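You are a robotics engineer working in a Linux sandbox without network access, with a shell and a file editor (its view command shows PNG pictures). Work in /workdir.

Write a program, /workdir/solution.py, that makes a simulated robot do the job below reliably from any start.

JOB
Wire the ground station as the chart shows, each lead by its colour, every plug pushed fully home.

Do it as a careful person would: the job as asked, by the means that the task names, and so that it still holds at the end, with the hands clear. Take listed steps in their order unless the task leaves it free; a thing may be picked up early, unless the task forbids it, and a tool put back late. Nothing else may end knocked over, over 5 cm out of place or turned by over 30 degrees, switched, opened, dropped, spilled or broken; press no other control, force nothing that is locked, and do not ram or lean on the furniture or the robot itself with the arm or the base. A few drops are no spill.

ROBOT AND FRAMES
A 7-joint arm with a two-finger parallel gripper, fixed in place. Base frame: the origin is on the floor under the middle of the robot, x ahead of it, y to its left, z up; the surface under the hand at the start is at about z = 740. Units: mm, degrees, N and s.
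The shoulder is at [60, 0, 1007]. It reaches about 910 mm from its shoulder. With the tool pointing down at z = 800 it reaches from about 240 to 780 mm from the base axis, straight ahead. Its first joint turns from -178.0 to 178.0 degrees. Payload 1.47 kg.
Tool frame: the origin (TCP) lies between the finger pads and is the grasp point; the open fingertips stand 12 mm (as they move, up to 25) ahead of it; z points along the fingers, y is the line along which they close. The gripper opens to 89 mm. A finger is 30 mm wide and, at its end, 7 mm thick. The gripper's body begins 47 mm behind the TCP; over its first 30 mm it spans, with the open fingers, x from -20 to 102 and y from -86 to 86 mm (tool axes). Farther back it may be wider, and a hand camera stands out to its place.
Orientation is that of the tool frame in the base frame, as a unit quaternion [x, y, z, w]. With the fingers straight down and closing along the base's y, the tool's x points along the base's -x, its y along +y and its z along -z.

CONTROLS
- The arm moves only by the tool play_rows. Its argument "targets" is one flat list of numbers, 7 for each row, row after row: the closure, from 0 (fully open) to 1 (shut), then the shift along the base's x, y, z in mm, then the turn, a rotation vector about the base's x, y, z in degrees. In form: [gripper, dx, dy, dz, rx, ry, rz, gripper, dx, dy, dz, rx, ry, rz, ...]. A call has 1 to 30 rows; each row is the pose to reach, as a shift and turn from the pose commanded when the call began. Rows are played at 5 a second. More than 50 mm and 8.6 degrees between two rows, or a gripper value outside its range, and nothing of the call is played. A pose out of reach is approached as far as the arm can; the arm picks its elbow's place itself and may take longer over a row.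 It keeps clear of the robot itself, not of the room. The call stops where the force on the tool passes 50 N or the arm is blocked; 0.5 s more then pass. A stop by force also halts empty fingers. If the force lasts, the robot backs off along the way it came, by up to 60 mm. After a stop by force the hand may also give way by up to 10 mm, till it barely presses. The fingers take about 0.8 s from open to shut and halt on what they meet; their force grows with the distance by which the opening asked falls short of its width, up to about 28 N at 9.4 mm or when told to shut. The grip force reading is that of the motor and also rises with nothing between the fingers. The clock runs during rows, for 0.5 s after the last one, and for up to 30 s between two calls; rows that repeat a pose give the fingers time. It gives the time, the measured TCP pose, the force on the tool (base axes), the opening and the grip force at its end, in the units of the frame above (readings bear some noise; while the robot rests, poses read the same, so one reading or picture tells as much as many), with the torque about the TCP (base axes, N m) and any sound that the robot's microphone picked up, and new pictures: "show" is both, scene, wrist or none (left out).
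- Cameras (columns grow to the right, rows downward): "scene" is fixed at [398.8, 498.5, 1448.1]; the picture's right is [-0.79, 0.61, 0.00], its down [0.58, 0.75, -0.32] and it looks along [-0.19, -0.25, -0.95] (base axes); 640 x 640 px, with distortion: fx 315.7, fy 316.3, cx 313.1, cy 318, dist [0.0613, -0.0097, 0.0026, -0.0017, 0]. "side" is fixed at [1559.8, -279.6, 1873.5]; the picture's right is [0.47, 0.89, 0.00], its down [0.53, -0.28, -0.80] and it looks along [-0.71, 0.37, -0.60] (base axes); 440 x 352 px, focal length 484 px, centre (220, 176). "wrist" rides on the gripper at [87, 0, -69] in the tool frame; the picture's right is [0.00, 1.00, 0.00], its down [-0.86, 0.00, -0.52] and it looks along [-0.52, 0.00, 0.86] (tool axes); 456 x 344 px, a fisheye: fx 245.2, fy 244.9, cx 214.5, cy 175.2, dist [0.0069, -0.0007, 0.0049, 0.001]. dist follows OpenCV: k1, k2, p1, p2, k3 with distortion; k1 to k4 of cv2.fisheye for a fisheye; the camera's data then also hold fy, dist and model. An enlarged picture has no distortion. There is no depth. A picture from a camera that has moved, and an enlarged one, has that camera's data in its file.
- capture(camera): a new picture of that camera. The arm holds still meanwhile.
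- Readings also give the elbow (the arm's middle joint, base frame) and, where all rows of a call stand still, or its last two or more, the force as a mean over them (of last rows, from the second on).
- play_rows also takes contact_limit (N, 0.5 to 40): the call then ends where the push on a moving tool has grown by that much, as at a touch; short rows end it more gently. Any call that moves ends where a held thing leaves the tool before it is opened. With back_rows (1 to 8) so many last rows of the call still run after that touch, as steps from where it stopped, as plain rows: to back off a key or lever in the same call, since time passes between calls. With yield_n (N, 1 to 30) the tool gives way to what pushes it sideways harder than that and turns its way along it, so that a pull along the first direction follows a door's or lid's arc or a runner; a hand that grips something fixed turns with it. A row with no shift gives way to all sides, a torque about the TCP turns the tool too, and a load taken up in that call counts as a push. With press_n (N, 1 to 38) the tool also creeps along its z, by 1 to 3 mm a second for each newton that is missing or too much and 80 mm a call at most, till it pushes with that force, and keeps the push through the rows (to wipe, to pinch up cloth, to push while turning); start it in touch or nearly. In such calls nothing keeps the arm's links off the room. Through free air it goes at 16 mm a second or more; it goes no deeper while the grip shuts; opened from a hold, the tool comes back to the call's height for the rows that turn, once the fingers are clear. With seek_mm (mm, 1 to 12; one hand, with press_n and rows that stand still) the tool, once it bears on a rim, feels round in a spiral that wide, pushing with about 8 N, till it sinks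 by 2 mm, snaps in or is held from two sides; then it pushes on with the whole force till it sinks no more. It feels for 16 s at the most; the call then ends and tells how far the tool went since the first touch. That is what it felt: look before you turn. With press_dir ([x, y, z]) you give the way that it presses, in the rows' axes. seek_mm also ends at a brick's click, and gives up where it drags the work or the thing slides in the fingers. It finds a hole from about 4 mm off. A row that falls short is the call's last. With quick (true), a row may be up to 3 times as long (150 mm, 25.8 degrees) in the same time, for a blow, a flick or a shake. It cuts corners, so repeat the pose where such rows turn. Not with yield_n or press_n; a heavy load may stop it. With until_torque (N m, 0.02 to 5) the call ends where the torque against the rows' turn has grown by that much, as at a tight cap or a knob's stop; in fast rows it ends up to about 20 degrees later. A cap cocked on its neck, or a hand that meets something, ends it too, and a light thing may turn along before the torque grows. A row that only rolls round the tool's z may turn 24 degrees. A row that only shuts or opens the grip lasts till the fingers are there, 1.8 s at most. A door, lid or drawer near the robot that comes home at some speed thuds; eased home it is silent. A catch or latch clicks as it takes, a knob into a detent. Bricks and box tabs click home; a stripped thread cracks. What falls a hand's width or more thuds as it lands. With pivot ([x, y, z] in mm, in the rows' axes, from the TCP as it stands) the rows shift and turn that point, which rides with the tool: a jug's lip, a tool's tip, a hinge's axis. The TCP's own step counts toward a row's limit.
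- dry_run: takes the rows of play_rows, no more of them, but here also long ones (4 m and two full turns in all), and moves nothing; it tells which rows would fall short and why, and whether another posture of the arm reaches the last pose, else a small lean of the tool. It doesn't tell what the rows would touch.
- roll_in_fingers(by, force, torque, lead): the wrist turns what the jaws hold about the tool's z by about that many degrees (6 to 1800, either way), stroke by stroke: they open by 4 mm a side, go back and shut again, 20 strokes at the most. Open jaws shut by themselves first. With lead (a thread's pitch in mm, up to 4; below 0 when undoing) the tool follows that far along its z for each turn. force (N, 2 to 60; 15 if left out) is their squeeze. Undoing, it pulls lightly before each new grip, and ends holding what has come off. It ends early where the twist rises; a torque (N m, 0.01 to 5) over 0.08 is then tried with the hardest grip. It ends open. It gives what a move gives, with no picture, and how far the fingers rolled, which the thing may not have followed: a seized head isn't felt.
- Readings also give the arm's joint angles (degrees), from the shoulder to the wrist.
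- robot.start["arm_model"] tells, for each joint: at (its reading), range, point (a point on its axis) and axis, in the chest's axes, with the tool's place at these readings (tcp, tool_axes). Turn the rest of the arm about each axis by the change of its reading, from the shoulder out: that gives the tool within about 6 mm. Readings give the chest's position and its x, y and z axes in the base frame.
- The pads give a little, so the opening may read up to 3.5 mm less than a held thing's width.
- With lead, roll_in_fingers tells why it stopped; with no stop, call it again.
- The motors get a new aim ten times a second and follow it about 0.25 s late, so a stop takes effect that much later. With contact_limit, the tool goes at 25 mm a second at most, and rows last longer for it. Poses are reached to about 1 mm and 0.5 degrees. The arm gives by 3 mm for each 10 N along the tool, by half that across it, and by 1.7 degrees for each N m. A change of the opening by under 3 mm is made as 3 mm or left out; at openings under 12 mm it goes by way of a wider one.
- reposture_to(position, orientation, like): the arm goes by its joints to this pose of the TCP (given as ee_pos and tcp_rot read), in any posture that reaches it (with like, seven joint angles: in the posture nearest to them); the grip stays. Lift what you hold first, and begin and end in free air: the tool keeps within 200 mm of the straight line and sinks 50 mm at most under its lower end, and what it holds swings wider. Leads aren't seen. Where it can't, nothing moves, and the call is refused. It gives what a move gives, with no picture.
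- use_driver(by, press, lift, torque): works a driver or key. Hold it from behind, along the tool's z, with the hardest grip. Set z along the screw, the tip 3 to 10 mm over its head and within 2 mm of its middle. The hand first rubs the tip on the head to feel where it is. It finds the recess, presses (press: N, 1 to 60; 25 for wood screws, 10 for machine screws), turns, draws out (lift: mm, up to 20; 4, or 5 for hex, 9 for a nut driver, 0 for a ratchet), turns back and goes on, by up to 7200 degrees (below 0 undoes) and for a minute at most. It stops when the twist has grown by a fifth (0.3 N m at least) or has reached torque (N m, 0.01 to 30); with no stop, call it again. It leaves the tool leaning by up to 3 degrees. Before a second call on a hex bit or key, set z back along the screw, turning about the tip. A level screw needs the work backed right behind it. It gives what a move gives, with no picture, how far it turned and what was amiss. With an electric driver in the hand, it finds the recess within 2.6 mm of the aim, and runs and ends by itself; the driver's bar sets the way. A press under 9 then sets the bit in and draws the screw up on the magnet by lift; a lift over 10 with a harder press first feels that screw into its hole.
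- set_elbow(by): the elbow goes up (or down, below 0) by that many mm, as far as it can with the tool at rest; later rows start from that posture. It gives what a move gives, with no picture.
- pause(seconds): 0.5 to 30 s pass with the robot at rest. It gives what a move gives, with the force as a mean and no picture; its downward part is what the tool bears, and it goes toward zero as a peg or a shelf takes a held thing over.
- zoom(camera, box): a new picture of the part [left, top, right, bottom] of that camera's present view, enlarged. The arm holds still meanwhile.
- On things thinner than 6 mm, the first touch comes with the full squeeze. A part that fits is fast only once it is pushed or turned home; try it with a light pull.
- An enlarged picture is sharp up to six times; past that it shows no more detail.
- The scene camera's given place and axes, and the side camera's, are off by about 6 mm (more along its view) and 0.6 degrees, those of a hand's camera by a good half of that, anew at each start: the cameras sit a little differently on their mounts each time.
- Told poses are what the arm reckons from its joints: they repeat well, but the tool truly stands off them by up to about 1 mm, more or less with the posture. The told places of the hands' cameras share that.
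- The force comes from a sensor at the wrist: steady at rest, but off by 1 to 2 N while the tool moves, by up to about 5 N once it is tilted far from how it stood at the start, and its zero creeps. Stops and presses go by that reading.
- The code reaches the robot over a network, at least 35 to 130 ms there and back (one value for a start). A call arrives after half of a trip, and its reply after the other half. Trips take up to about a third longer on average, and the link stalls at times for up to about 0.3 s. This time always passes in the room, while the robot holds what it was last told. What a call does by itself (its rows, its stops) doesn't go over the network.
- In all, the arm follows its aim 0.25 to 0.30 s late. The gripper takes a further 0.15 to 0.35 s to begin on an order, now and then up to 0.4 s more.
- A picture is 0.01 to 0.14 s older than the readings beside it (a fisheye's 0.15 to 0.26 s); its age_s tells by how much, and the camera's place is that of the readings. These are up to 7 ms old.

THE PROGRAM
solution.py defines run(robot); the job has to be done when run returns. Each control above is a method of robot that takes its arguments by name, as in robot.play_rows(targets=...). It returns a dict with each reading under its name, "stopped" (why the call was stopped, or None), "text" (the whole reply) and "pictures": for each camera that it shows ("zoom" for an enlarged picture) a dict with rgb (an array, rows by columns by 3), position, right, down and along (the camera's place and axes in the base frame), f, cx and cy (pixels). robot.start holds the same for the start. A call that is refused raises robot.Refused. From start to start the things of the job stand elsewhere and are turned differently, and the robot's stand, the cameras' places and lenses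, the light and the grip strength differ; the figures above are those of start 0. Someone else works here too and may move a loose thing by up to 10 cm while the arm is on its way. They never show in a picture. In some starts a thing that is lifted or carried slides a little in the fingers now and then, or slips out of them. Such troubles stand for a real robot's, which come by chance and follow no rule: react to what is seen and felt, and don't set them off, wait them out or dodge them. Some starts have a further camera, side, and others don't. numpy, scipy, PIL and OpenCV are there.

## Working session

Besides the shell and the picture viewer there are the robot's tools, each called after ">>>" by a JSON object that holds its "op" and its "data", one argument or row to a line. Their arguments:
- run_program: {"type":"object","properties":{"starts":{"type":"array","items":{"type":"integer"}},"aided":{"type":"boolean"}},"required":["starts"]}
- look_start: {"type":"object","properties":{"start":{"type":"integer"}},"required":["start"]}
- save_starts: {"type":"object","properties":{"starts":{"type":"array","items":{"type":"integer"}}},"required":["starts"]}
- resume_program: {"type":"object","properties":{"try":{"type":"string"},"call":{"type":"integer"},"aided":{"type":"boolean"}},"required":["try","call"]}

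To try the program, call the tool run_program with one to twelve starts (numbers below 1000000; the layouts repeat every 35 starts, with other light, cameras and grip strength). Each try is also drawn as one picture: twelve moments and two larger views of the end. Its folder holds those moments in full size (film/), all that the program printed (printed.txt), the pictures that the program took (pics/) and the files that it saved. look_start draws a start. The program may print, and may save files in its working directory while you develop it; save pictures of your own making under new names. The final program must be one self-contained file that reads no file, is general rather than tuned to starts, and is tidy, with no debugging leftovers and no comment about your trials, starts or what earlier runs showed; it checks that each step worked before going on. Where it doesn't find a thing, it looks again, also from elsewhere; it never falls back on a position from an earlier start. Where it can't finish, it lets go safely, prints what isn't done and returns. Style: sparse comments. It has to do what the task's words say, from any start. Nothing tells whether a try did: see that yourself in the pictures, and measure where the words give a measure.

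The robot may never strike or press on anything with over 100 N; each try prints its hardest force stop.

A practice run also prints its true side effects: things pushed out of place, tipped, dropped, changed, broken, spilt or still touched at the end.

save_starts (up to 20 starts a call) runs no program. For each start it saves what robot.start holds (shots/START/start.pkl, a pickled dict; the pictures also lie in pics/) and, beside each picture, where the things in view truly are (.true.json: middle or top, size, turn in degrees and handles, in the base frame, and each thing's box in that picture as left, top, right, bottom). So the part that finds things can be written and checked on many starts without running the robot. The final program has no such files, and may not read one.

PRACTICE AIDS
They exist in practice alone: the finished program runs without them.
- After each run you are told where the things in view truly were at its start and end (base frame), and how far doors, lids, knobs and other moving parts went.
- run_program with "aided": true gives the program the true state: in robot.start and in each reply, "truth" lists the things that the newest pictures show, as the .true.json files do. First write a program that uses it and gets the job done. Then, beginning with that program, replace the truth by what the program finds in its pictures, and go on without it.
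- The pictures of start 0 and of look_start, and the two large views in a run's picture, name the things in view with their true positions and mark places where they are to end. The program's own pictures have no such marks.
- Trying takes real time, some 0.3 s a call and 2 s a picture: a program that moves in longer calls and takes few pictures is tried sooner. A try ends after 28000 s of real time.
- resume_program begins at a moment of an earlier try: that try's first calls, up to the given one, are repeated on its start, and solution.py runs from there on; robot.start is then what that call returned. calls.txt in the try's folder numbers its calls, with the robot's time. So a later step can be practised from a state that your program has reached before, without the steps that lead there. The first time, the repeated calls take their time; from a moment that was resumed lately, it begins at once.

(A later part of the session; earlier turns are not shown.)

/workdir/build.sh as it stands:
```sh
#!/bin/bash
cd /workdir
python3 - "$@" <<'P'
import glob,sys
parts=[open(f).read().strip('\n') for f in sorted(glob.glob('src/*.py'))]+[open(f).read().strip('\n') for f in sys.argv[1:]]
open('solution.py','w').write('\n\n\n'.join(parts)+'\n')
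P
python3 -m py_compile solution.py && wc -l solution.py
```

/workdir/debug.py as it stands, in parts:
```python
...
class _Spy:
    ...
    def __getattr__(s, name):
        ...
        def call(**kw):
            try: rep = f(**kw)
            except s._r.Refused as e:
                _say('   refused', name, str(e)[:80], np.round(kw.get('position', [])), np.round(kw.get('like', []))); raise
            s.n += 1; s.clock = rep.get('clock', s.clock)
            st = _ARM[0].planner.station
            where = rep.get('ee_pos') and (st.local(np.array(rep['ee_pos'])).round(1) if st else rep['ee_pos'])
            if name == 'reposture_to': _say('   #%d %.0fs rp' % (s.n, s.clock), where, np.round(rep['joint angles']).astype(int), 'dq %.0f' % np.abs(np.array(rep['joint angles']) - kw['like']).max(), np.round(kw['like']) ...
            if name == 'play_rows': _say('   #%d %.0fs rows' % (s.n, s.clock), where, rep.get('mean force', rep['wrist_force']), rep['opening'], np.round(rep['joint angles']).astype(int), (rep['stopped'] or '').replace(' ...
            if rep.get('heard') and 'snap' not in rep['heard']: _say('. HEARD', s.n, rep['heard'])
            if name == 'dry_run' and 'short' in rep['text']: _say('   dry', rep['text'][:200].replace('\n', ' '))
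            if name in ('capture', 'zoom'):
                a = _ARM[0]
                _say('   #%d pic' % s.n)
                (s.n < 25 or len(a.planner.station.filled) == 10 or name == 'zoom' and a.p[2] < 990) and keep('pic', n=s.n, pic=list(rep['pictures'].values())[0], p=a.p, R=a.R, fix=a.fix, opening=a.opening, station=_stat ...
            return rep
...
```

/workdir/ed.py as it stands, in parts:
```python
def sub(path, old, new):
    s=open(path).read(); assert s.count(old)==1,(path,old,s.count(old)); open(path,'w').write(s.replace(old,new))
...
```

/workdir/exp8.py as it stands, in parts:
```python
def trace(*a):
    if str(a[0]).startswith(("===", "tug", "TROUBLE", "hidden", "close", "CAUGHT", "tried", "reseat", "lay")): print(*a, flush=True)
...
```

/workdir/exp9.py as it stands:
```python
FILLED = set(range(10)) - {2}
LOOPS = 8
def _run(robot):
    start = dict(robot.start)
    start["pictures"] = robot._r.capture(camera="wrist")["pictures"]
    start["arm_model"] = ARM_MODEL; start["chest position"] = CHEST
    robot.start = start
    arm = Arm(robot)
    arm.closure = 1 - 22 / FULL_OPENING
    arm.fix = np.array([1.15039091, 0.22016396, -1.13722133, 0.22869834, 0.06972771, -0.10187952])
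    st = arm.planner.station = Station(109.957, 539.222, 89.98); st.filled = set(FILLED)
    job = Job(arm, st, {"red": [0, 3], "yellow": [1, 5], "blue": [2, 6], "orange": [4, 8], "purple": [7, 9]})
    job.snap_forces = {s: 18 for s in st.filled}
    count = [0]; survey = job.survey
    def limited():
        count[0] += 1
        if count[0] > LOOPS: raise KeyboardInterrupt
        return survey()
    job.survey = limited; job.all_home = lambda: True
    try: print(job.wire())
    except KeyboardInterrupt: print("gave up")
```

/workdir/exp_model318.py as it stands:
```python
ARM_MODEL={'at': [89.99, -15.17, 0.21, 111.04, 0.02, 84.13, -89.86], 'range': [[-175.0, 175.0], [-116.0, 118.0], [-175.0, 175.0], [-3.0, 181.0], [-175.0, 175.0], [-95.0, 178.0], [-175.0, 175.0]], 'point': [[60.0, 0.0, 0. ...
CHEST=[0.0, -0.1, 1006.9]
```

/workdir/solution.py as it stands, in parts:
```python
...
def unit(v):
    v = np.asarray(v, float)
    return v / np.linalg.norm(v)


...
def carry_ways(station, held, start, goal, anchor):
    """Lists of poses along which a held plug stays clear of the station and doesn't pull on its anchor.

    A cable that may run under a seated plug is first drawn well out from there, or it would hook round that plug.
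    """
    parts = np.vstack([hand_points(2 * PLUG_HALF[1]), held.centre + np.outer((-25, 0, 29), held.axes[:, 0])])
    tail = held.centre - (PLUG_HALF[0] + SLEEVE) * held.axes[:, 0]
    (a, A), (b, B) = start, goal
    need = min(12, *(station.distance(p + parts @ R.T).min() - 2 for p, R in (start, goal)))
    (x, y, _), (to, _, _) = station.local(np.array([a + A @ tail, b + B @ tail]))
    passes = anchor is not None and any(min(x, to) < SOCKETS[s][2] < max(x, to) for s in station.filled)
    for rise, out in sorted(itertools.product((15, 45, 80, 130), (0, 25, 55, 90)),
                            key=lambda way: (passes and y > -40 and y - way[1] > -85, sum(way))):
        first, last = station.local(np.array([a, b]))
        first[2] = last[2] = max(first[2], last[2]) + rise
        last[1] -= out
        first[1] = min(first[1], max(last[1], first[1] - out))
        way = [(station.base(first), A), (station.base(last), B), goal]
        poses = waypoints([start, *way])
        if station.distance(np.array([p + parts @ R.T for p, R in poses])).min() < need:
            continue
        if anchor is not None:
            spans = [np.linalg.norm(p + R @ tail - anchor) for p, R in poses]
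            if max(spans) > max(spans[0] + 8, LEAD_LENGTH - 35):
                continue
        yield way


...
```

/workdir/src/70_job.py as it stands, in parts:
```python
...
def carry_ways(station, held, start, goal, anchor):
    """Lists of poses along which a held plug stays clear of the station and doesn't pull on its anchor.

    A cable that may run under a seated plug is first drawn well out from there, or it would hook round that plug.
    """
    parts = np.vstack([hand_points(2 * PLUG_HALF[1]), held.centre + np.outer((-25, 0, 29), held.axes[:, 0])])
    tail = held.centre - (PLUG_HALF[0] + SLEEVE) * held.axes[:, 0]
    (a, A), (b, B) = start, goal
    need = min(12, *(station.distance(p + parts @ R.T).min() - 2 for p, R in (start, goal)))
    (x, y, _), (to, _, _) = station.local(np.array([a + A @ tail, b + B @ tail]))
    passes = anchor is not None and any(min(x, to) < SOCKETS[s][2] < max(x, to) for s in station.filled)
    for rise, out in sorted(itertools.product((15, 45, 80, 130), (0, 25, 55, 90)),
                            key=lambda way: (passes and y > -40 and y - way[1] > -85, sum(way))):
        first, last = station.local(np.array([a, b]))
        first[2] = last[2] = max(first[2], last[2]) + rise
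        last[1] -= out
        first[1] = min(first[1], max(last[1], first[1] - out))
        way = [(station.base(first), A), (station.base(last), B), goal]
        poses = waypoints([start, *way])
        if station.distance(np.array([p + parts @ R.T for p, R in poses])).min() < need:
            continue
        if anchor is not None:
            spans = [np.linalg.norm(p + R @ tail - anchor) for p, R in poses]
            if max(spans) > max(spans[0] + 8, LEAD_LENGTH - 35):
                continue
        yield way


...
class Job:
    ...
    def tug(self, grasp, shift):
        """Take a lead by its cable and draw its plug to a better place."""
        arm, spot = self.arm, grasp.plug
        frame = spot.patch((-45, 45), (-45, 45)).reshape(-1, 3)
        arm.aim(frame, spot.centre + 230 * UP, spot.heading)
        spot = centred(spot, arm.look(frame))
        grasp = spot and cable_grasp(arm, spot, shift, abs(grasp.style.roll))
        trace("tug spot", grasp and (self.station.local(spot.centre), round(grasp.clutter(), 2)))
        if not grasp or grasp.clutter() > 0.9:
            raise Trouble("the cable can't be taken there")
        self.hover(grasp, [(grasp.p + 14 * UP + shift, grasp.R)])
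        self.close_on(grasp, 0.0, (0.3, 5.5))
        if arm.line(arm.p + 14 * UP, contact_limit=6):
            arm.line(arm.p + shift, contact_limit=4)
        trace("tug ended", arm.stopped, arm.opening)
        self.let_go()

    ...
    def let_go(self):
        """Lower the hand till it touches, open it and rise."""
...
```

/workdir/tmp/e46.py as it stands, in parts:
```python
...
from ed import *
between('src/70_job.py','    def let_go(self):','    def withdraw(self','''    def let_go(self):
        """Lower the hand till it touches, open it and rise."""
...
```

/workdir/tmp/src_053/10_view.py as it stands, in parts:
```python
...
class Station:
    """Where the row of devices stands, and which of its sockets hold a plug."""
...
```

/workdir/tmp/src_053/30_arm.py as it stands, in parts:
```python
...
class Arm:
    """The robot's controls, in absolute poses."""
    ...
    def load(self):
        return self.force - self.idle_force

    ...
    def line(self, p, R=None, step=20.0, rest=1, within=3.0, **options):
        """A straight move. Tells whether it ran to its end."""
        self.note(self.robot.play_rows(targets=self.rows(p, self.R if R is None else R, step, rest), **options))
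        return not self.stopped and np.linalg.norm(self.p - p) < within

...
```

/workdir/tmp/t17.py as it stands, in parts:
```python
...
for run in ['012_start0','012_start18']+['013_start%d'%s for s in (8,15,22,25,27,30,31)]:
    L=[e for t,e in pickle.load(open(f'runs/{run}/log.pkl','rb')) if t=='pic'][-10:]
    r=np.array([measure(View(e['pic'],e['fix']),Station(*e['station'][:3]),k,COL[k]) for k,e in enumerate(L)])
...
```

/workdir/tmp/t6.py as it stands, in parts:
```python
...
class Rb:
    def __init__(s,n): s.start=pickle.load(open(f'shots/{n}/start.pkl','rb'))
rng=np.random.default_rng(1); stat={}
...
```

>>> {"op": "resume_program", "data": {
  "try": "055_start318",
  "call": 533
}}

```text
start 318: the program ran to its end; ended at 912 s after 54 calls; force stops 0; side effects: none; picture: runs/060_start318/film.png
truly, at the start (base frame, mm): red lead middle [167.0, 333.0, 743.0]; red plug middle [-75.0, 332.0, 746.0], turned 91.0 degrees; red plug middle [410.0, 335.0, 746.0], turned -90.0 degrees; yellow lead middle [342.0, 512.0, 743.0]; yellow plug middle [98.0, 500.0, 746.0], turned 98.0 degrees; yellow plug middle [587.0, 524.0, 746.0], turned -87.0 degrees; blue lead middle [73.0, 510.0, 744.0]; blue plug middle [-166.0, 545.0, 746.0], turned 82.0 degrees; blue plug middle [310.0, 462.0, 746.0], turned -95.0 degrees; orange lead middle [243.0, 434.0, 743.0]; orange plug middle [1.0, 429.0, 746.0], turned 91.0 degrees; orange plug middle [486.0, 438.0, 746.0], turned -89.0 degrees; purple lead middle [99.0, 461.0, 743.0]; purple plug middle [-143.0, 430.0, 746.0], turned 100.0 degrees; purple plug middle [334.0, 521.0, 746.0], turned -69.0 degrees
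truly, at the end (base frame, mm): red lead middle [23.0, 403.0, 757.0]; red plug middle [-70.0, 525.0, 780.0], turned 0.0 degrees; red plug middle [110.0, 525.0, 780.0], turned 0.0 degrees; yellow lead middle [144.0, 450.0, 761.0]; yellow plug middle [-20.0, 527.0, 780.0], turned 0.0 degrees; yellow plug middle [234.0, 527.0, 780.0], turned 0.0 degrees; blue lead middle [139.0, 423.0, 756.0]; blue plug middle [62.0, 525.0, 780.0], turned -41.0 degrees; blue plug middle [282.0, 525.0, 780.0], turned 0.0 degrees; orange lead middle [291.0, 413.0, 758.0]; orange plug middle [158.0, 525.0, 779.0], turned 0.0 degrees; orange plug middle [412.0, 525.0, 780.0], turned 0.0 degrees; purple lead middle [325.0, 463.0, 760.0]; purple plug middle [330.0, 527.0, 780.0], turned -1.0 degrees; purple plug middle [462.0, 527.0, 780.0], turned 0.0 degrees
True
```

>>> {"op": "resume_program", "data": {
  "try": "055_start318",
  "call": 567
}}

```text
start 318: the program ran to its end; ended at 1255 s after 241 calls; force stops 0; side effects: none; picture: runs/061_start318/film.png
truly, at the start (base frame, mm): red lead middle [167.0, 333.0, 743.0]; red plug middle [-75.0, 332.0, 746.0], turned 91.0 degrees; red plug middle [410.0, 335.0, 746.0], turned -90.0 degrees; yellow lead middle [342.0, 512.0, 743.0]; yellow plug middle [98.0, 500.0, 746.0], turned 98.0 degrees; yellow plug middle [587.0, 524.0, 746.0], turned -87.0 degrees; blue lead middle [73.0, 510.0, 744.0]; blue plug middle [-166.0, 545.0, 746.0], turned 82.0 degrees; blue plug middle [310.0, 462.0, 746.0], turned -95.0 degrees; orange lead middle [243.0, 434.0, 743.0]; orange plug middle [1.0, 429.0, 746.0], turned 91.0 degrees; orange plug middle [486.0, 438.0, 746.0], turned -89.0 degrees; purple lead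 middle [99.0, 461.0, 743.0]; purple plug middle [-143.0, 430.0, 746.0], turned 100.0 degrees; purple plug middle [334.0, 521.0, 746.0], turned -69.0 degrees
truly, at the end (base frame, mm): red lead middle [28.0, 401.0, 759.0]; red plug middle [-69.0, 523.0, 780.0], turned 2.0 degrees; red plug middle [110.0, 525.0, 780.0], turned 0.0 degrees; yellow lead middle [129.0, 455.0, 761.0]; yellow plug middle [-20.0, 527.0, 780.0], turned 0.0 degrees; yellow plug middle [234.0, 527.0, 780.0], turned 0.0 degrees; blue lead middle [110.0, 431.0, 760.0]; blue plug middle [-16.0, 391.0, 746.0], turned -153.0 degrees; blue plug middle [282.0, 525.0, 780.0], turned 1.0 degrees; orange lead middle [290.0, 413.0, 757.0]; orange plug middle [158.0, 525.0, 780.0], turned 0.0 degrees; orange plug middle [412.0, 525.0, 780.0], turned 0.0 degrees; purple lead middle [322.0, 467.0, 762.0]; purple plug middle [329.0, 527.0, 780.0], turned -1.0 degrees; purple plug middle [462.0, 527.0, 780.0], turned -1.0 degrees
gave up
```

```bash
cd /workdir && grep -E "^\. (option|===|TROUBLE|tug|touch|opening|hidden|close|back|carry st|carry go|CAUGHT|HEARD|tried|lay)" runs/061_start318/trace.txt | cut -c1-140; echo; grep -E "^\. (option|TROUBLE|tug|close|back|carry st|carry go|CAUGHT|HEARD|tried|lay)|#(2[5-9]|3[0-4]) .*rows" runs/060_start318/trace.txt | cut -c1-90
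```

```text
. hidden plug blue [-146.2  -13.6    3. ] -10
. option blue 2 [-156.  -15.] -80 30.9 None
. === next blue 2
. TROUBLE the blue plug is no longer there
. hidden plug blue [-161.8   -7.2    3. ] -10
. option blue 2 [-166.  -16.] -23 31.1 ((37, -8, 24, 0, 0), 12.8)
. === next blue 2
. close None None
. tug plan (7.9, -10, array([-93.8, -43.4]), array([  33., -177.]))
. tug spot (array([-94.3, -50.4,   6.5]), 0.0)
. touch -0.32
. opening 2.3
. tug ended stopped in row 4: the force on the tool changed by as much as was asked; the commanded pose now lies on the row's line, as far a
. option blue 2 [-212.  -49.] 68 13.4 ((10, -8, 0, 12, 0), 5.3)
. === next blue 2
. TROUBLE the blue plug is no longer there
. option blue 2 [-220.  -46.] 63 11.9 ((10, -8, 0, 0, 0), 0.8)
. === next blue 2
. close [-28.4  16.3   0. ] ((0, 0, 12, 22, 0), 5.3, 'clutter', 0.0, 'bite', 110)
. tug plan (3.2, 0, array([-146.2,  -84. ]), array([ 114.2, -139.1]))
. tug spot (array([-146.2,  -85. ,    6.5]), 0.0)
. touch 0.16
. opening 2.7
. tug ended stopped in row 10: the force on the tool changed by as much as was asked; the commanded pose now lies on the row's line, as far 
. CAUGHT [ -46.5 -206.9  110.4] [-0.4  1.6 -1.6]
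. option blue 2 [-124. -169.] -149 5.2 ((10, 0, 0, 0, 4), 3.4)
. === next blue 2
. close [ 1.5 -0.7  0. ] ((10, 0, 0, 0, 4), 3.3, 'clutter', 0.38, 'bite', 89)
. touch 0.38
. opening 14.5
. TROUBLE the fingers didn't shut on what they were to take
. option blue 2 [-124. -168.] -153 5.7 ((10, 0, 0, 0, 4), 3.1)
. === next blue 2
. close [ 2.6 -0.2  0. ] ((19, 0, 12, 0, 4), 4.3, 'clutter', 0.32, 'bite', 43)
. tug plan (1.1, 0, array([ -84.1, -170.5]), array([31.8, 24.2]))
. tug spot None
. TROUBLE the cable can't be taken there
. option blue 2 [-124. -168.] -152 7.2 ((10, 0, 0, 0, 4), 3.0)
. === next blue 2
. close [2.8 0.  0. ] ((19, 0, 12, 0, 4), 4.3, 'clutter', 0.32, 'bite', 43)
. tug plan (1.5, 0, array([ -55.2, -143.4]), array([29.4, 27.2]))
. tug spot (array([ -63.4, -134.6,    6.5]), 0.0)
. touch -0.04
. opening 2.1
. tug ended None 2.1
. option blue 2 [-106. -148.] -167 5.5 ((10, 0, 0, 0, 0), 0.4)
. === next blue 2
. close [1.  0.5 0. ] ((10, 0, 0, 0, 0), 0.4, 'clutter', 0.0, 'bite', 181)
. touch 11.18
. TROUBLE something is in the way of the fingers

. option blue 2 [-240.  -14.] 73 3.0 ((0, -8, 0, 0, 0), 4.8)
. close [-0.8  0.3  0. ] ((0, -8, 0, 0, 0), 4.7, 'clutter', 0.0, 'bite', 230)
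. tug plan (7.9, 0, array([ -9.7, -69.8]), array([ 156.3, -124.8]))
   #27 860s rows [-235.7  -36.5   76.5] [0.7, -0.1, -0.1] 13.2 [ 60  34  56 116 -48  46 -2
   #28 864s rows [-236.4 -114.1  110.1] [1.0, -0.2, 0.0] 13.2 [ 43  18  73 132 -35  42 -24
   #29 865s rows [-222.2 -116.7  110.3] [0.6, 0.2, 0.2] 13.2 [ 40  16  75 133 -32  41 -22]
   #30 869s rows [-135.  -134.6  110.5] [0.0, 0.0, 0.2] 13.2 [  3  11 100 141 -22  40  -6]
   #31 874s rows [ -48.5 -151.6  110.2] [0.6, 0.1, 0.2] 13.2 [-16  16 106 143 -23  45  17]
   #32 875s rows [ -48.1 -138.7  107.6] [0.3, -0.3, 0.2] 13.2 [-11  12 101 141 -17  42  13
   #33 878s rows [-47.6 -61.6  95.9] [0.5, 0.1, 0.4] 13.2 [ 32  24  60 124 -29  47  20]  
. tried 0 0 left -1.0 force 0 1 [-0.   0.7 -0. ]
```

```bash
cd /workdir && sed -i 's/^LOOPS = 8/LOOPS = 25/; s/; job.all_home = lambda: True//' exp9.py && ./build.sh debug.py exp_model318.py exp9.py && python3 - <<'E'
import glob,cv2,numpy as np
P='runs/061_start318/pics/'
fs=sorted(glob.glob(P+'*.png'),key=lambda f:int(f.split('/')[-1].split('_')[0]))
names=[f.split('/')[-1][:-4] for f in fs]
print(names[-24:])
pick=[names[-16],names[-7],names[-6],names[-2],names[-1]]
ims=[]
for n in pick:
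    im=cv2.resize(cv2.imread(P+n+'.png'),(400,300)); cv2.putText(im,n,(5,20),0,0.6,(0,0,255),2); ims.append(im)
ims.append(cv2.resize(cv2.imread('runs/061_start318/film.png')[600:,680:1240],(400,300)))
cv2.imwrite('tmp/m318.png',np.vstack([np.hstack(ims[i:i+3]) for i in range(0,6,3)]))
E
tail -12 runs/061_start318/trace.txt | cut -c1-130
```

```text
1977 solution.py
['801_wrist', '802_zoom', '803_zoom', '806_wrist', '807_zoom', '808_zoom', '811_zoom', '814_zoom', '818_wrist', '819_zoom', '820_zoom', '823_wrist', '824_zoom', '825_zoom', '828_zoom', '831_zoom', '850_wrist', '851_zoom', '852_zoom', '855_wrist', '856_zoom', '857_zoom', '860_zoom', '865_zoom']
. hover costs [6.3 6.8 8.4] [2.7 1.9 3.8]
   #232 1236s rp [168.3  -4.  518.2] [ 60 -15  12 118  75   4 -85] dq 3   
   #233 1239s rp [-107.8 -139.8   93.6] [ 69  42  45  97 151 -65  24] dq 2   
   #236 pic
. refine [-1.6 -0.1  0. ] 2.4
   #237 1242s rows [-108.  -139.4   75.7] [0.7, 0.3, 0.0] 18.9 [ 69  43  44  98 149 -64  23]  
   #238 1244s rows [-108.2 -138.9   46.4] [1.0, 0.1, 0.2] 18.9 [ 70  46  43  98 147 -60  25]  
   #239 1246s rows [-107.8 -139.4   38.4] [0.9, 0.3, 0.8] 18.9 [ 71  47  42  98 146 -60  25] stopped in row 6: touch 
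. touch 11.18
. TROUBLE something is in the way of the fingers
   #240 1255s rows [-107.8 -139.1  250.1] [1.1, 0.2, -0.1] 18.9 [ 65  33  53  84 156 -86  18]  
. real 453 s, cpu 43 s, sim 1255 s
```

View /workdir/tmp/m318.png

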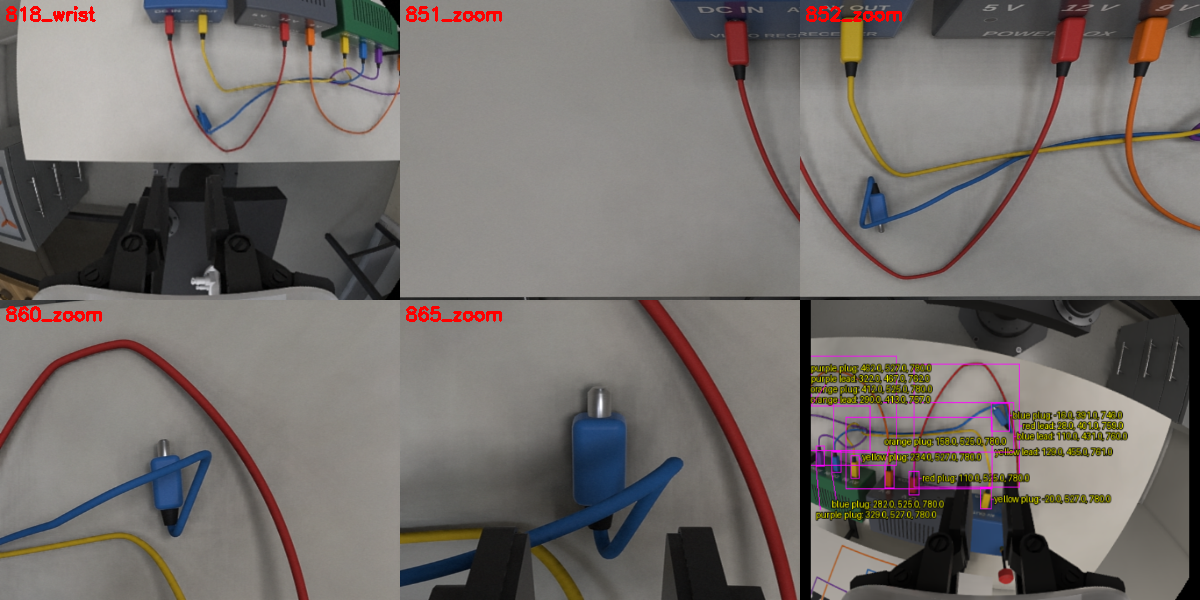

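>>> {"op": "resume_program", "data": {
  "try": "055_start318",
  "call": 567
}}

```text
start 318: the program ran to its end; ended at 1101 s after 146 calls; force stops 0; side effects: none; picture: runs/062_start318/film.png
truly, at the start (base frame, mm): red lead middle [167.0, 333.0, 743.0]; red plug middle [-75.0, 332.0, 746.0], turned 91.0 degrees; red plug middle [410.0, 335.0, 746.0], turned -90.0 degrees; yellow lead middle [342.0, 512.0, 743.0]; yellow plug middle [98.0, 500.0, 746.0], turned 98.0 degrees; yellow plug middle [587.0, 524.0, 746.0], turned -87.0 degrees; blue lead middle [73.0, 510.0, 744.0]; blue plug middle [-166.0, 545.0, 746.0], turned 82.0 degrees; blue plug middle [310.0, 462.0, 746.0], turned -95.0 degrees; orange lead middle [243.0, 434.0, 743.0]; orange plug middle [1.0, 429.0, 746.0], turned 91.0 degrees; orange plug middle [486.0, 438.0, 746.0], turned -89.0 degrees; purple lead middle [99.0, 461.0, 743.0]; purple plug middle [-143.0, 430.0, 746.0], turned 100.0 degrees; purple plug middle [334.0, 521.0, 746.0], turned -69.0 degrees
truly, at the end (base frame, mm): red lead middle [63.0, 423.0, 763.0]; red plug middle [-70.0, 524.0, 780.0], turned 1.0 degrees; red plug middle [110.0, 525.0, 780.0], turned 1.0 degrees; yellow lead middle [132.0, 443.0, 760.0]; yellow plug middle [-20.0, 527.0, 780.0], turned 0.0 degrees; yellow plug middle [234.0, 527.0, 780.0], turned 0.0 degrees; blue lead middle [121.0, 450.0, 757.0]; blue plug middle [62.0, 525.0, 780.0], turned 0.0 degrees; blue plug middle [281.0, 524.0, 780.0], turned -2.0 degrees; orange lead middle [292.0, 413.0, 760.0]; orange plug middle [158.0, 525.0, 780.0], turned 0.0 degrees; orange plug middle [412.0, 525.0, 780.0], turned 0.0 degrees; purple lead middle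 [322.0, 464.0, 762.0]; purple plug middle [329.0, 527.0, 780.0], turned -1.0 degrees; purple plug middle [462.0, 527.0, 780.0], turned -1.0 degrees
True
```

```bash
cd /workdir && grep -E "^\. (===|TROUBLE|tug|back|carry st|CAUGHT|HEARD|tried|lay|reseat)" runs/062_start318/trace.txt | cut -c1-100; ./build.sh debug.py exp_model318.py exp9.py && sed -i 's/passes = anchor is not None and any/passes = False and any/' solution.py && grep -c "passes = False" solution.py
```

```text
. === next blue 2
. TROUBLE the blue plug is no longer there
. === next blue 2
. tug plan (10.8, 10, array([-95.4, -43.2]), array([ 116.9, -162.3]))
. tug spot (array([-96. , -50.2,   6.5]), 0.0)
. tug ended stopped in row 7: the force on the tool changed by as much as was asked; the commanded p
. CAUGHT [ -31.5 -143.6  103.6] [-0.7  1.6 -2. ]
. HEARD 71 thud
. CAUGHT [ -43.4 -112.7  193.3] [ 0.  -0.1  0.2]
. === next blue 2
. tried 0 0 left -0.2 force 0 1 [-0.2 -0.2 -0.5]
1977 solution.py
1
```

>>> {"op": "resume_program", "data": {
  "try": "055_start318",
  "call": 533
}}

```text
start 318: the program ran to its end; ended at 1032 s after 138 calls; force stops 0; side effects: none; picture: runs/063_start318/film.png
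truly, at the start (base frame, mm): red lead middle [167.0, 333.0, 743.0]; red plug middle [-75.0, 332.0, 746.0], turned 91.0 degrees; red plug middle [410.0, 335.0, 746.0], turned -90.0 degrees; yellow lead middle [342.0, 512.0, 743.0]; yellow plug middle [98.0, 500.0, 746.0], turned 98.0 degrees; yellow plug middle [587.0, 524.0, 746.0], turned -87.0 degrees; blue lead middle [73.0, 510.0, 744.0]; blue plug middle [-166.0, 545.0, 746.0], turned 82.0 degrees; blue plug middle [310.0, 462.0, 746.0], turned -95.0 degrees; orange lead middle [243.0, 434.0, 743.0]; orange plug middle [1.0, 429.0, 746.0], turned 91.0 degrees; orange plug middle [486.0, 438.0, 746.0], turned -89.0 degrees; purple lead middle [99.0, 461.0, 743.0]; purple plug middle [-143.0, 430.0, 746.0], turned 100.0 degrees; purple plug middle [334.0, 521.0, 746.0], turned -69.0 degrees
truly, at the end (base frame, mm): red lead middle [20.0, 402.0, 759.0]; red plug middle [-70.0, 524.0, 781.0], turned 1.0 degrees; red plug middle [110.0, 525.0, 780.0], turned 0.0 degrees; yellow lead middle [144.0, 459.0, 761.0]; yellow plug middle [-20.0, 527.0, 780.0], turned 0.0 degrees; yellow plug middle [234.0, 527.0, 780.0], turned 0.0 degrees; blue lead middle [123.0, 442.0, 756.0]; blue plug middle [62.0, 525.0, 780.0], turned -1.0 degrees; blue plug middle [281.0, 525.0, 780.0], turned -1.0 degrees; orange lead middle [291.0, 413.0, 757.0]; orange plug middle [158.0, 525.0, 779.0], turned 0.0 degrees; orange plug middle [412.0, 525.0, 780.0], turned 0.0 degrees; purple lead middle [324.0, 471.0, 762.0]; purple plug middle [330.0, 527.0, 780.0], turned -1.0 degrees; purple plug middle [462.0, 527.0, 780.0], turned 0.0 degrees
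True
```

```bash
cd /workdir && grep -E "^\. (option|TROUBLE|tug|back|carry st|CAUGHT|HEARD|tried|lay|reseat|inspect)" runs/063_start318/trace.txt | cut -c1-100; grep -A8 "carry stopped" runs/063_start318/trace.txt | grep rows | cut -c1-70; echo; grep -B16 -A6 "HEARD" runs/062_start318/trace.txt | grep -E "rows|CAUGHT|HEARD" | cut -c1-72 ; grep -l "HEARD" runs/0[3-5]*/trace.txt
```

```text
. option blue 2 [-240.  -14.] 74 12.1 ((0, -8, 0, 0, 0), 4.8)
. tug plan (7.9, 0, array([ -9.6, -69.6]), array([ 156.9, -124.1]))
. carry stopped stopped in row 2: the force on the tool changed by as much as was asked; the command
. back off [-222.4  -26.7  110.4]
. back off [-236.8  -23.9  109.5]
. TROUBLE the blue lead got caught or slipped
. option blue 2 [-233.  -15.] 77 14.7 ((0, -8, 12, 12, 0), 5.2)
. tug plan (3.2, 0, array([-149.8,  -62.4]), array([  83.2, -112.6]))
. tug spot (array([-149.8,  -62.4,    6.5]), 0.0)
. tug ended None 3.1
. option blue 2 [-133. -116.] 32 5.3 ((10, 8, 0, 0, 0), 0.4)
. tried 0 0 left 0.0 force 0 1 [ 0.2 -0.1 -0.5]
. inspect 0 -0.1
. inspect 1 -0.7
. inspect 2 -1.1
. inspect 3 -0.6
. inspect 4 -0.5
. inspect 5 -0.9
. inspect 6 -1.0
. inspect 7 -0.9
. inspect 8 -0.9
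. inspect 9 -0.9
   #31 869s rows [-221.9  -27.2  110.4] [0.7, -0.1, 0.4] 13.2 [ 58  31
   #32 870s rows [-236.2  -23.9  109.3] [1.4, -0.7, -0.5] 13.2 [ 60  3
   #33 874s rows [-236.9  -23.8   30.5] [-0.1, 0.2, 2.1] 13.2 [ 67  40
   #34 876s rows [-236.9  -24.    30.4] [0.43, 0.0, 0.81] 22.1 [ 67  4
   #35 877s rows [-236.4  -23.6   54.3] [0.4, -0.3, 0.3] 22.1 [ 65  38

   #60 960s rows [-96.1 -53.4  26.8] [0.7, -0.2, 0.5] 14.1 [ 71  21  22 
   #61 962s rows [-95.8 -53.5  25.9] [0.71, -0.05, 0.34] 2.3 [ 71  21  2
   #62 964s rows [-95.8 -53.5  39.6] [0.8, 0.0, -0.7] 2.3 [ 70  19  24 1
   #63 969s rows [ -29.6 -145.1   40.9] [0.7, 1.6, 0.8] 2.1 [ 54   5  31
   #64 971s rows [ -30.2 -144.1   28.1] [-0.4, 2.8, 1.0] 2.1 [ 56   8  2
   #65 972s rows [ -30.6 -143.9   28.2] [-0.78, 3.24, 1.17] 22.5 [ 56   
   #66 974s rows [ -30.3 -144.9   51.4] [-0.4, 3.0, 0.3] 22.5 [ 52   2  
   #67 975s rows [ -30.7 -144.3   52.4] [-0.2, 2.6, 0.2] 22.5 [ 52   2  
   #68 978s rows [ -31.5 -143.6  103.6] [-0.9, 4.2, -1.8] 22.5 [ 55  -9 
. CAUGHT [ -31.5 -143.6  103.6] [-0.7  1.6 -2. ]
   #69 981s rows [ -29.7 -144.8   53.3] [-0.2, 2.0, 0.2] 22.1 [ 52   2  
   #70 983s rows [ -43.1 -112.6   53.8] [0.9, 0.1, 0.3] 22.1 [ 55   7  3
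   #71 989s rows [ -43.4 -112.7  193.3] [0.9, 0.0, 0.5] 22.1 [ 56 -15  3
. HEARD 71 thud
. CAUGHT [ -43.4 -112.7  193.3] [ 0.  -0.1  0.2]
   #72 996s rows [ -30.9 -144.8   51.9] [1.0, -0.2, 0.3] 22.1 [ 52   2  
   #73 998s rows [  -0.  -161.5   51.8] [0.6, 0.2, 0.3] 22.1 [ 50  -1  3
   #74 1007s rows [  -0.  -162.1  250.7] [0.7, 0.1, 0.1] 22.1 [  55  -29
runs/035_start131/trace.txt
```

```bash
cd /workdir && python3 - <<'E'
import glob,re,collections
C=collections.Counter()
for f in sorted(glob.glob('runs/*/trace.txt')):
    if int(f[5:8])<22: continue
    for b in open(f).read().split('. survey')[1:]:
        m=re.search(r'tug ended (\w+)',b)
        if m:
            C[m.group(1),'CAUGHT' in b,'HEARD' in b or 'thud' in b]+=1
            if m.group(1)!='None':
                rows=re.findall(r'rows \[(.*?)\] \[(.*?)\] ([\d.]+)',b[m.start():])[:3]
                print(f[5:18],'CAUGHT' in b,[r[1] for r in rows])
        elif 'CAUGHT' in b: C['other caught']+=1
print(C)
E
sed -n '/def tare/,/def rows/p' src/30_arm.py
```

```text
022_start52/t True ['-2.8, 2.0, 1.3', '-1.88, 1.25, 0.74', '-0.3, -0.1, -0.3']
022_start68/t True ['-1.6, 0.3, 1.6', '-1.25, -0.23, 1.28', '-0.2, 0.3, 0.6']
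022_start68/t False ['-1.1, 1.2, 1.7', '0.23, -0.28, 1.85', '-0.5, 0.1, 0.5']
022_start69/t True ['2.0, 1.8, 0.8', '1.81, 2.43, 0.92', '0.9, 0.8, -0.5']
029_start16/t True ['-1.7, 3.0, 0.9', '-1.73, 1.88, 0.55', '-1.2, 0.6, -0.2']
029_start16/t True ['-1.6, 2.3, 0.5', '-1.23, 1.09, 0.12', '-0.9, 0.3, -0.5']
029_start66/t False ['-0.4, -0.1, 0.3', '0.42, -0.64, 0.67', '-0.2, -0.4, -0.5']
032_start42/t True ['1.3, 1.9, -0.1', '1.49, 3.14, 0.01', '0.8, 3.0, -1.1']
039_start155/ True ['1.2, 1.9, -0.1', '1.99, 3.28, -0.15', '2.0, 3.1, -0.9']
056_start318/ True ['0.7, 0.2, 0.7', '-0.51, 0.48, 0.59', '0.1, -0.3, 0.3']
061_start318/ False ['1.2, 1.0, 0.2', '0.7, 3.3, 0.63', '0.5, 3.9, -0.7']
061_start318/ True ['-1.1, 2.6, 0.4', '-1.34, 2.83, 0.51', '-1.2, 2.4, 0.0']
062_start318/ True ['-0.4, 2.8, 1.0', '-0.78, 3.24, 1.17', '-0.4, 3.0, 0.3']
Counter({('None', False, False): 38, ('stopped', True, False): 9, ('None', True, False): 6, ('stopped', False, False): 3, 'other caught': 1, ('stopped', True, True): 1})
    def tare(self):
        """Loads and snaps count from now on."""
        self.idle_force, self.idle_torque, self.snapped = self.force, self.torque, False

    @property
    def load(self):
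        return self.force - self.idle_force

    def twist(self, point):
        """The load's moment about a point, in N m."""
        return self.torque - self.idle_torque + np.cross(self.p - point, self.load) / 1000

    def rows(self, p, R, step, rest):
```

```bash
cd /workdir && cat > tmp/mk10.py <<'E'
"""usage: mk10.py RUN which back -> builds an experiment that starts right after that tug's pull"""
import sys,re,pickle,os,numpy as np,subprocess
run,which,back=sys.argv[1],int(sys.argv[2]),float(sys.argv[3])
t=open(f'runs/{run}/trace.txt').read()
blocks=[b for b in t.split('. survey')[1:] if 'tug ended' in b and 'CAUGHT' in b]
b=blocks[which]; before=b[:b.index('. tug ended')]
rows=re.findall(r'#(\d+) (\d+)s rows \[(.*?)\]',before)[-2:]
a,c=[np.array(r[2].split(),float) for r in rows]; clock=int(rows[1][1])
calls=[l.split() for l in open(f'runs/{run}/calls.txt')]
call=min((l for l in calls if len(l)>3 and l[3]=='play_rows'),key=lambda l:abs(float(l[1])-clock))
k=[k for tag,k in pickle.load(open(f'runs/{run}/log.pkl','rb')) if tag=='survey' and k['n']<int(rows[1][0])][-1]
n=int(run.split('start')[1]); s=pickle.load(open(f'shots/{n}/start.pkl','rb'))
open('exp10.py','w').write(f'''
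def _run(robot):
    start = dict(robot.start)
    start["pictures"] = robot._r.capture(camera="wrist")["pictures"]
    start["arm_model"] = {s['arm_model']!r}; start["chest position"] = {s['chest position']!r}
    robot.start = start
    arm = Arm(robot); arm.closure = 1.0
    st = arm.planner.station = Station(*{list(map(float,k['station'][:3]))}); st.filled = {k['station'][3]}
    job = Job(arm, st, {{"red": [0, 3]}})
    way = st.axes @ {(a-c).tolist()}
    arm.line(arm.p + min({back} / np.linalg.norm(way), 1) * way, contact_limit=6)
    job.let_go()
    print(''.join(l[:62].rstrip() + '\\n' for l in open('trace.txt')))
''')
subprocess.run(['./build.sh','debug.py','exp10.py']); print(run,'call',call,'trace',rows[1][:2],'pulled',np.linalg.norm(a-c).round(),re.search(r'tug ended (\w+)',b).group(1))
E
python3 tmp/mk10.py 062_start318 0 40; for f in runs/0[2-5]*/trace.txt; do python3 - $f <<'E'
import sys,re
for k,b in enumerate(b for b in open(sys.argv[1]).read().split('. survey')[1:] if 'tug ended' in b and 'CAUGHT' in b): print(sys.argv[1][5:-10],k,re.search(r'tug ended (\w+)',b).group(1),b.count('CAUGHT'),end=' | ')
E
done
```

```text
1964 solution.py
062_start318 call ['631', '969.2', 's', 'play_rows'] trace ('63', '969') pulled 113.0 stopped
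022_start52 0 stopped 1 | 022_start68 0 stopped 1 | 022_start69 0 stopped 1 | 029_start16 0 stopped 1 | 029_start16 1 stopped 1 | 029_start69 0 None 1 | 032_start42 0 stopped 1 | 032_start69 0 None 1 | 039_start155 0 stopped 1 | 039_start165 0 None 1 | 039_start171 0 None 1 | 039_start174 0 None 1 | 056_start318 0 stopped 1 | 056_start318 1 None 1 | 
```

>>> {"op": "save_starts", "data": {
  "starts": [155,42]
}}

```text
shots/155: start.pkl, pics/000_scene.true.json, pics/000_wrist.true.json, pics/000_side.true.json
shots/42: start.pkl, pics/000_scene.true.json, pics/000_wrist.true.json, pics/000_side.true.json
```

>>> {"op": "resume_program", "data": {
  "try": "062_start318",
  "call": 631
}}

```text
start 318: the program ran to its end; ended at 985 s after 6 calls; force stops 0; side effects: none; picture: runs/065_start318/film.png
truly, at the start (base frame, mm): red lead middle [167.0, 333.0, 743.0]; red plug middle [-75.0, 332.0, 746.0], turned 91.0 degrees; red plug middle [410.0, 335.0, 746.0], turned -90.0 degrees; yellow lead middle [342.0, 512.0, 743.0]; yellow plug middle [98.0, 500.0, 746.0], turned 98.0 degrees; yellow plug middle [587.0, 524.0, 746.0], turned -87.0 degrees; blue lead middle [73.0, 510.0, 744.0]; blue plug middle [-166.0, 545.0, 746.0], turned 82.0 degrees; blue plug middle [310.0, 462.0, 746.0], turned -95.0 degrees; orange lead middle [243.0, 434.0, 743.0]; orange plug middle [1.0, 429.0, 746.0], turned 91.0 degrees; orange plug middle [486.0, 438.0, 746.0], turned -89.0 degrees; purple lead middle [99.0, 461.0, 743.0]; purple plug middle [-143.0, 430.0, 746.0], turned 100.0 degrees; purple plug middle [334.0, 521.0, 746.0], turned -69.0 degrees
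truly, at the end (base frame, mm): red lead middle [28.0, 403.0, 757.0]; red plug middle [-69.0, 524.0, 779.0], turned 3.0 degrees; red plug middle [110.0, 525.0, 780.0], turned 0.0 degrees; yellow lead middle [130.0, 446.0, 760.0]; yellow plug middle [-20.0, 527.0, 780.0], turned 1.0 degrees; yellow plug middle [234.0, 527.0, 780.0], turned 0.0 degrees; blue lead middle [110.0, 452.0, 761.0]; blue plug middle [-43.0, 491.0, 755.0], turned 140.0 degrees; blue plug middle [281.0, 525.0, 780.0], turned -1.0 degrees; orange lead middle [291.0, 413.0, 757.0]; orange plug middle [158.0, 525.0, 779.0], turned 0.0 degrees; orange plug middle [412.0, 525.0, 780.0], turned 0.0 degrees; purple lead middle [321.0, 468.0, 762.0]; purple plug middle [329.0, 527.0, 780.0], turned -1.0 degrees; purple plug middle [462.0, 527.0, 780.0], turned -1.0 degrees
   #1 972s rows [ -53.3 -112.4   39.4] [0.6, 0.0, 0.2] 2.3 [ 5
   #2 973s rows [ -53.1 -112.7   29.1] [0.9, 0.0, 0.4] 2.3 [ 6
   #3 975s rows [ -53.2 -112.7   29.1] [0.76, 0.07, 0.3] 22.1
   #4 976s rows [ -53.7 -112.8   52.4] [0.8, 0.0, 0.1] 22.5 [
   #5 985s rows [ -53.4 -113.1  250.5] [0.9, 0.1, 0.1] 22.5 [
```

```bash
cd /workdir && python3 tmp/mk10.py 039_start155 0 40
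```

```text
1964 solution.py
039_start155 call ['407', '647.0', 's', 'play_rows'] trace ('407', '647') pulled 79.0 stopped
```

>>> {"op": "resume_program", "data": {
  "try": "039_start155",
  "call": 407
}}

```text
start 155: the program ran to its end; ended at 664 s after 6 calls; force stops 0; side effects: none; picture: runs/066_start155/film.png
truly, at the start (base frame, mm): red lead middle [132.0, 394.0, 743.0]; red plug middle [-109.0, 405.0, 746.0], turned 91.0 degrees; red plug middle [373.0, 388.0, 746.0], turned -82.0 degrees; yellow lead middle [383.0, 404.0, 744.0]; yellow plug middle [166.0, 316.0, 747.0], turned 131.0 degrees; yellow plug middle [624.0, 410.0, 746.0], turned -92.0 degrees; blue lead middle [205.0, 359.0, 743.0]; blue plug middle [-37.0, 353.0, 749.0], turned 93.0 degrees; blue plug middle [448.0, 357.0, 749.0], turned -90.0 degrees; orange lead middle [313.0, 394.0, 743.0]; orange plug middle [75.0, 439.0, 746.0], turned 88.0 degrees; orange plug middle [550.0, 344.0, 746.0], turned -102.0 degrees; purple lead middle [94.0, 405.0, 744.0]; purple plug middle [-141.0, 342.0, 746.0], turned 100.0 degrees; purple plug middle [332.0, 449.0, 746.0], turned -89.0 degrees
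truly, at the end (base frame, mm): red lead middle [134.0, 384.0, 744.0]; red plug middle [-107.0, 406.0, 746.0], turned 90.0 degrees; red plug middle [373.0, 386.0, 746.0], turned -79.0 degrees; yellow lead middle [186.0, 379.0, 757.0]; yellow plug middle [30.0, 477.0, 780.0], turned 0.0 degrees; yellow plug middle [284.0, 477.0, 780.0], turned 0.0 degrees; blue lead middle [214.0, 325.0, 750.0]; blue plug middle [112.0, 475.0, 780.0], turned 0.0 degrees; blue plug middle [420.0, 349.0, 746.0], turned -66.0 degrees; orange lead middle [330.0, 369.0, 764.0]; orange plug middle [208.0, 475.0, 780.0], turned 0.0 degrees; orange plug middle [461.0, 474.0, 780.0], turned -3.0 degrees; purple lead middle [396.0, 371.0, 759.0]; purple plug middle [380.0, 477.0, 780.0], turned -1.0 degrees; purple plug middle [512.0, 477.0, 780.0], turned 0.0 degrees
   #1 650s rows [ 199.  -146.6   39.2] [-0.3, 0.1, -0.8] 3.2 [
   #2 651s rows [ 199.1 -146.6   27.3] [0.0, -0.1, -0.5] 3.2 [
   #3 653s rows [ 199.1 -146.6   27.3] [-0.14, -0.06, -0.39] 2
   #4 655s rows [ 199.  -146.5   51.2] [0.1, 0.0, -0.6] 22.1 [
   #5 663s rows [ 199.1 -147.2  250.5] [0.1, 0.2, -0.7] 22.1 [
```

```bash
cd /workdir && python3 tmp/mk10.py 056_start318 1 40
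```

```text
1964 solution.py
056_start318 call ['627', '963.4', 's', 'play_rows'] trace ('627', '963') pulled 59.0 None
```

```bash
cd /workdir && python3 tmp/mk10.py 056_start318 1 20; grep -B7 -A1 "CAUGHT" runs/056_start318/trace.txt | grep -E "rows|CAUGHT" | tail -8 | cut -c1-70
```

```text
1964 solution.py
056_start318 call ['627', '963.4', 's', 'play_rows'] trace ('627', '963') pulled 59.0 None
   #627 963s rows [ -32.3 -202.5   39.3] [0.3, 1.7, 0.3] 3.1 [114  -2 
   #628 965s rows [ -32.2 -202.    27.7] [0.6, 2.3, 1.1] 3.1 [114   1 
   #629 966s rows [ -31.9 -202.    28.1] [0.31, 2.57, 0.96] 22.5 [114 
   #630 968s rows [ -32.  -202.9   51.4] [0.6, 1.6, 0.2] 22.1 [113  -5
   #631 969s rows [ -32.3 -201.6   51.6] [0.7, 1.4, 0.2] 22.1 [113  -4
   #632 972s rows [ -31.8 -200.5  100.2] [0.4, 3.5, -0.8] 22.5 [114 -1
. CAUGHT [ -31.8 -200.5  100.2] [-0.3  2.1 -1. ]
   #633 974s rows [ -32.3 -202.6   52.7] [0.5, 1.6, 0.1] 22.1 [115  -5
```

>>> {"op": "resume_program", "data": {
  "try": "056_start318",
  "call": 627
}}

```text
start 318: the program ran to its end; ended at 977 s after 6 calls; force stops 0; side effects: none; picture: runs/067_start318/film.png
truly, at the start (base frame, mm): red lead middle [167.0, 333.0, 743.0]; red plug middle [-75.0, 332.0, 746.0], turned 91.0 degrees; red plug middle [410.0, 335.0, 746.0], turned -90.0 degrees; yellow lead middle [342.0, 512.0, 743.0]; yellow plug middle [98.0, 500.0, 746.0], turned 98.0 degrees; yellow plug middle [587.0, 524.0, 746.0], turned -87.0 degrees; blue lead middle [73.0, 510.0, 744.0]; blue plug middle [-166.0, 545.0, 746.0], turned 82.0 degrees; blue plug middle [310.0, 462.0, 746.0], turned -95.0 degrees; orange lead middle [243.0, 434.0, 743.0]; orange plug middle [1.0, 429.0, 746.0], turned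 91.0 degrees; orange plug middle [486.0, 438.0, 746.0], turned -89.0 degrees; purple lead middle [99.0, 461.0, 743.0]; purple plug middle [-143.0, 430.0, 746.0], turned 100.0 degrees; purple plug middle [334.0, 521.0, 746.0], turned -69.0 degrees
truly, at the end (base frame, mm): red lead middle [40.0, 407.0, 758.0]; red plug middle [-70.0, 525.0, 780.0], turned 0.0 degrees; red plug middle [110.0, 525.0, 780.0], turned 1.0 degrees; yellow lead middle [145.0, 438.0, 757.0]; yellow plug middle [-20.0, 527.0, 780.0], turned 0.0 degrees; yellow plug middle [234.0, 527.0, 780.0], turned 0.0 degrees; blue lead middle [192.0, 373.0, 748.0]; blue plug middle [9.0, 400.0, 746.0], turned 53.0 degrees; blue plug middle [282.0, 525.0, 780.0], turned 0.0 degrees; orange lead middle [253.0, 431.0, 761.0]; orange plug middle [157.0, 525.0, 780.0], turned -1.0 degrees; orange plug middle [412.0, 525.0, 780.0], turned 0.0 degrees; purple lead middle [329.0, 458.0, 757.0]; purple plug middle [330.0, 527.0, 780.0], turned -1.0 degrees; purple plug middle [462.0, 527.0, 780.0], turned 0.0 degrees
   #1 963s rows [ -34.7 -182.8   38.6] [0.7, -0.1, 0.2] 3.1 [1
   #2 965s rows [ -34.3 -182.4   27.9] [1.1, 0.1, -0.1] 3.1 [1
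   #3 966s rows [ -34.3 -182.4   27.9] [1.11, 0.34, 0.14] 22.1
   #4 968s rows [ -34.4 -182.5   52. ] [0.8, -0.1, 0.2] 22.5 [
   #5 976s rows [ -34.2 -182.4  249.8] [0.8, 0.0, 0.1] 22.5 [1
```

```bash
cd /workdir && python3 - <<'E'
from ed import sub
J='src/70_job.py'
sub(J,'''        """Take a lead by its cable and draw its plug to a better place."""''','''        """Take a lead by its cable and draw its plug to a better place. A cable let go taut would stay on a finger."""''')
sub(J,'''            arm.line(arm.p + shift, contact_limit=4)
        trace("tug ended", arm.stopped, arm.opening)
''','''            start = arm.p
            arm.line(start + shift, contact_limit=4)
            trace("tug ended", arm.stopped, arm.opening)
            slack = min(40 if arm.stopped else 20, np.linalg.norm(arm.p - start))
            arm.line(arm.p - slack * unit(shift), contact_limit=6)
''')
sub(J,'''    for rise, out in sorted(itertools.product((15, 45, 80, 130), (0, 25, 55, 90)),
''','''    trace("passes", passes, x, y, to)
    for rise, out in sorted(itertools.product((15, 45, 80, 130), (0, 25, 55, 90)),
''')
E
sed -n '/^def carry_ways/,/yield way/p' src/70_job.py; python3 final.py && cp solution.py tmp/final_candidate.py; ./build.sh debug.py; cat rs.py | head -30
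```

```text
def carry_ways(station, held, start, goal, anchor):
    """Lists of poses along which a held plug stays clear of the station and doesn't pull on its anchor.

    A cable that may run under a seated plug is first drawn well out from there, or it would hook round that plug.
    """
    parts = np.vstack([hand_points(2 * PLUG_HALF[1]), held.centre + np.outer((-25, 0, 29), held.axes[:, 0])])
    tail = held.centre - (PLUG_HALF[0] + SLEEVE) * held.axes[:, 0]
    (a, A), (b, B) = start, goal
    need = min(12, *(station.distance(p + parts @ R.T).min() - 2 for p, R in (start, goal)))
    (x, y, _), (to, _, _) = station.local(np.array([a + A @ tail, b + B @ tail]))
    passes = anchor is not None and any(min(x, to) < SOCKETS[s][2] < max(x, to) for s in station.filled)
    trace("passes", passes, x, y, to)
    for rise, out in sorted(itertools.product((15, 45, 80, 130), (0, 25, 55, 90)),
                            key=lambda way: (passes and y > -40 and y - way[1] > -85, sum(way))):
        first, last = station.local(np.array([a, b]))
        first[2] = last[2] = max(first[2], last[2]) + rise
        last[1] -= out
        first[1] = min(first[1], max(last[1], first[1] - out))
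        way = [(station.base(first), A), (station.base(last), B), goal]
        poses = waypoints([start, *way])
        if station.distance(np.array([p + parts @ R.T for p, R in poses])).min() < need:
            continue
        if anchor is not None:
            spans = [np.linalg.norm(p + R @ tail - anchor) for p, R in poses]
            if max(spans) > max(spans[0] + 8, LEAD_LENGTH - 35):
                continue
        yield way
1854 lines; long: 0 []
1954 solution.py
import sys,re,glob
# one line per round
for run in sys.argv[1:]:
    out=[];cur=None
    for l in open(run+'/trace.txt'):
        if not l.startswith('.'): continue
        l=l[2:].strip()
        if l.startswith('survey'): n=l.split()[1]
        if l.startswith('=== next'): cur=[n,l[9:]]; out.append(cur); continue
        if cur is None: continue
        if l.startswith('option'): continue
        if l.startswith('close'):
            m=re.search(r"\(\((.*?)\), ([\d.]+), 'clutter', ([\d.]+)",l); cur.append('(%s) c%s/%s'%(m.group(1).replace(' ',''),m.group(2),m.group(3)) if m else 'nograsp')
        elif l.startswith('tug plan'): cur.append('notug' if 'None' in l else 'tug'+re.sub(r'array|\s|\.\d','',l[8:]))
        elif l.startswith('tug ended'): cur.append('TUG'+('!' if 'stopped' in l else ''))
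        elif l.startswith('touch'): cur.append('t'+l[6:])
        elif l.startswith('opening'): cur.append('o'+l[8:])
        elif l.startswith('tried'): cur.append('IN' if l.split()[7]!='0' else 'x')
        elif l.startswith('lay down'): cur.append('laid'+re.sub(r'\s+',',',re.sub(r'\.\d*','',l[12:])))
        elif l.startswith('TROUBLE'): cur.append('!'+l[8:].replace('the ','')[:28])
        elif l.startswith(('CAUGHT','reseat','NOT AT','missing','no way',"hover p",'real','MAKE','HEARD')): cur.append(l[:34] if l[0] in 'rC' else l[:9])
    print('==',run,len(out))
    for c in out:
        if c[-1]!='IN' or 'x' in c or len(c)>7: print(' '.join(c))
```

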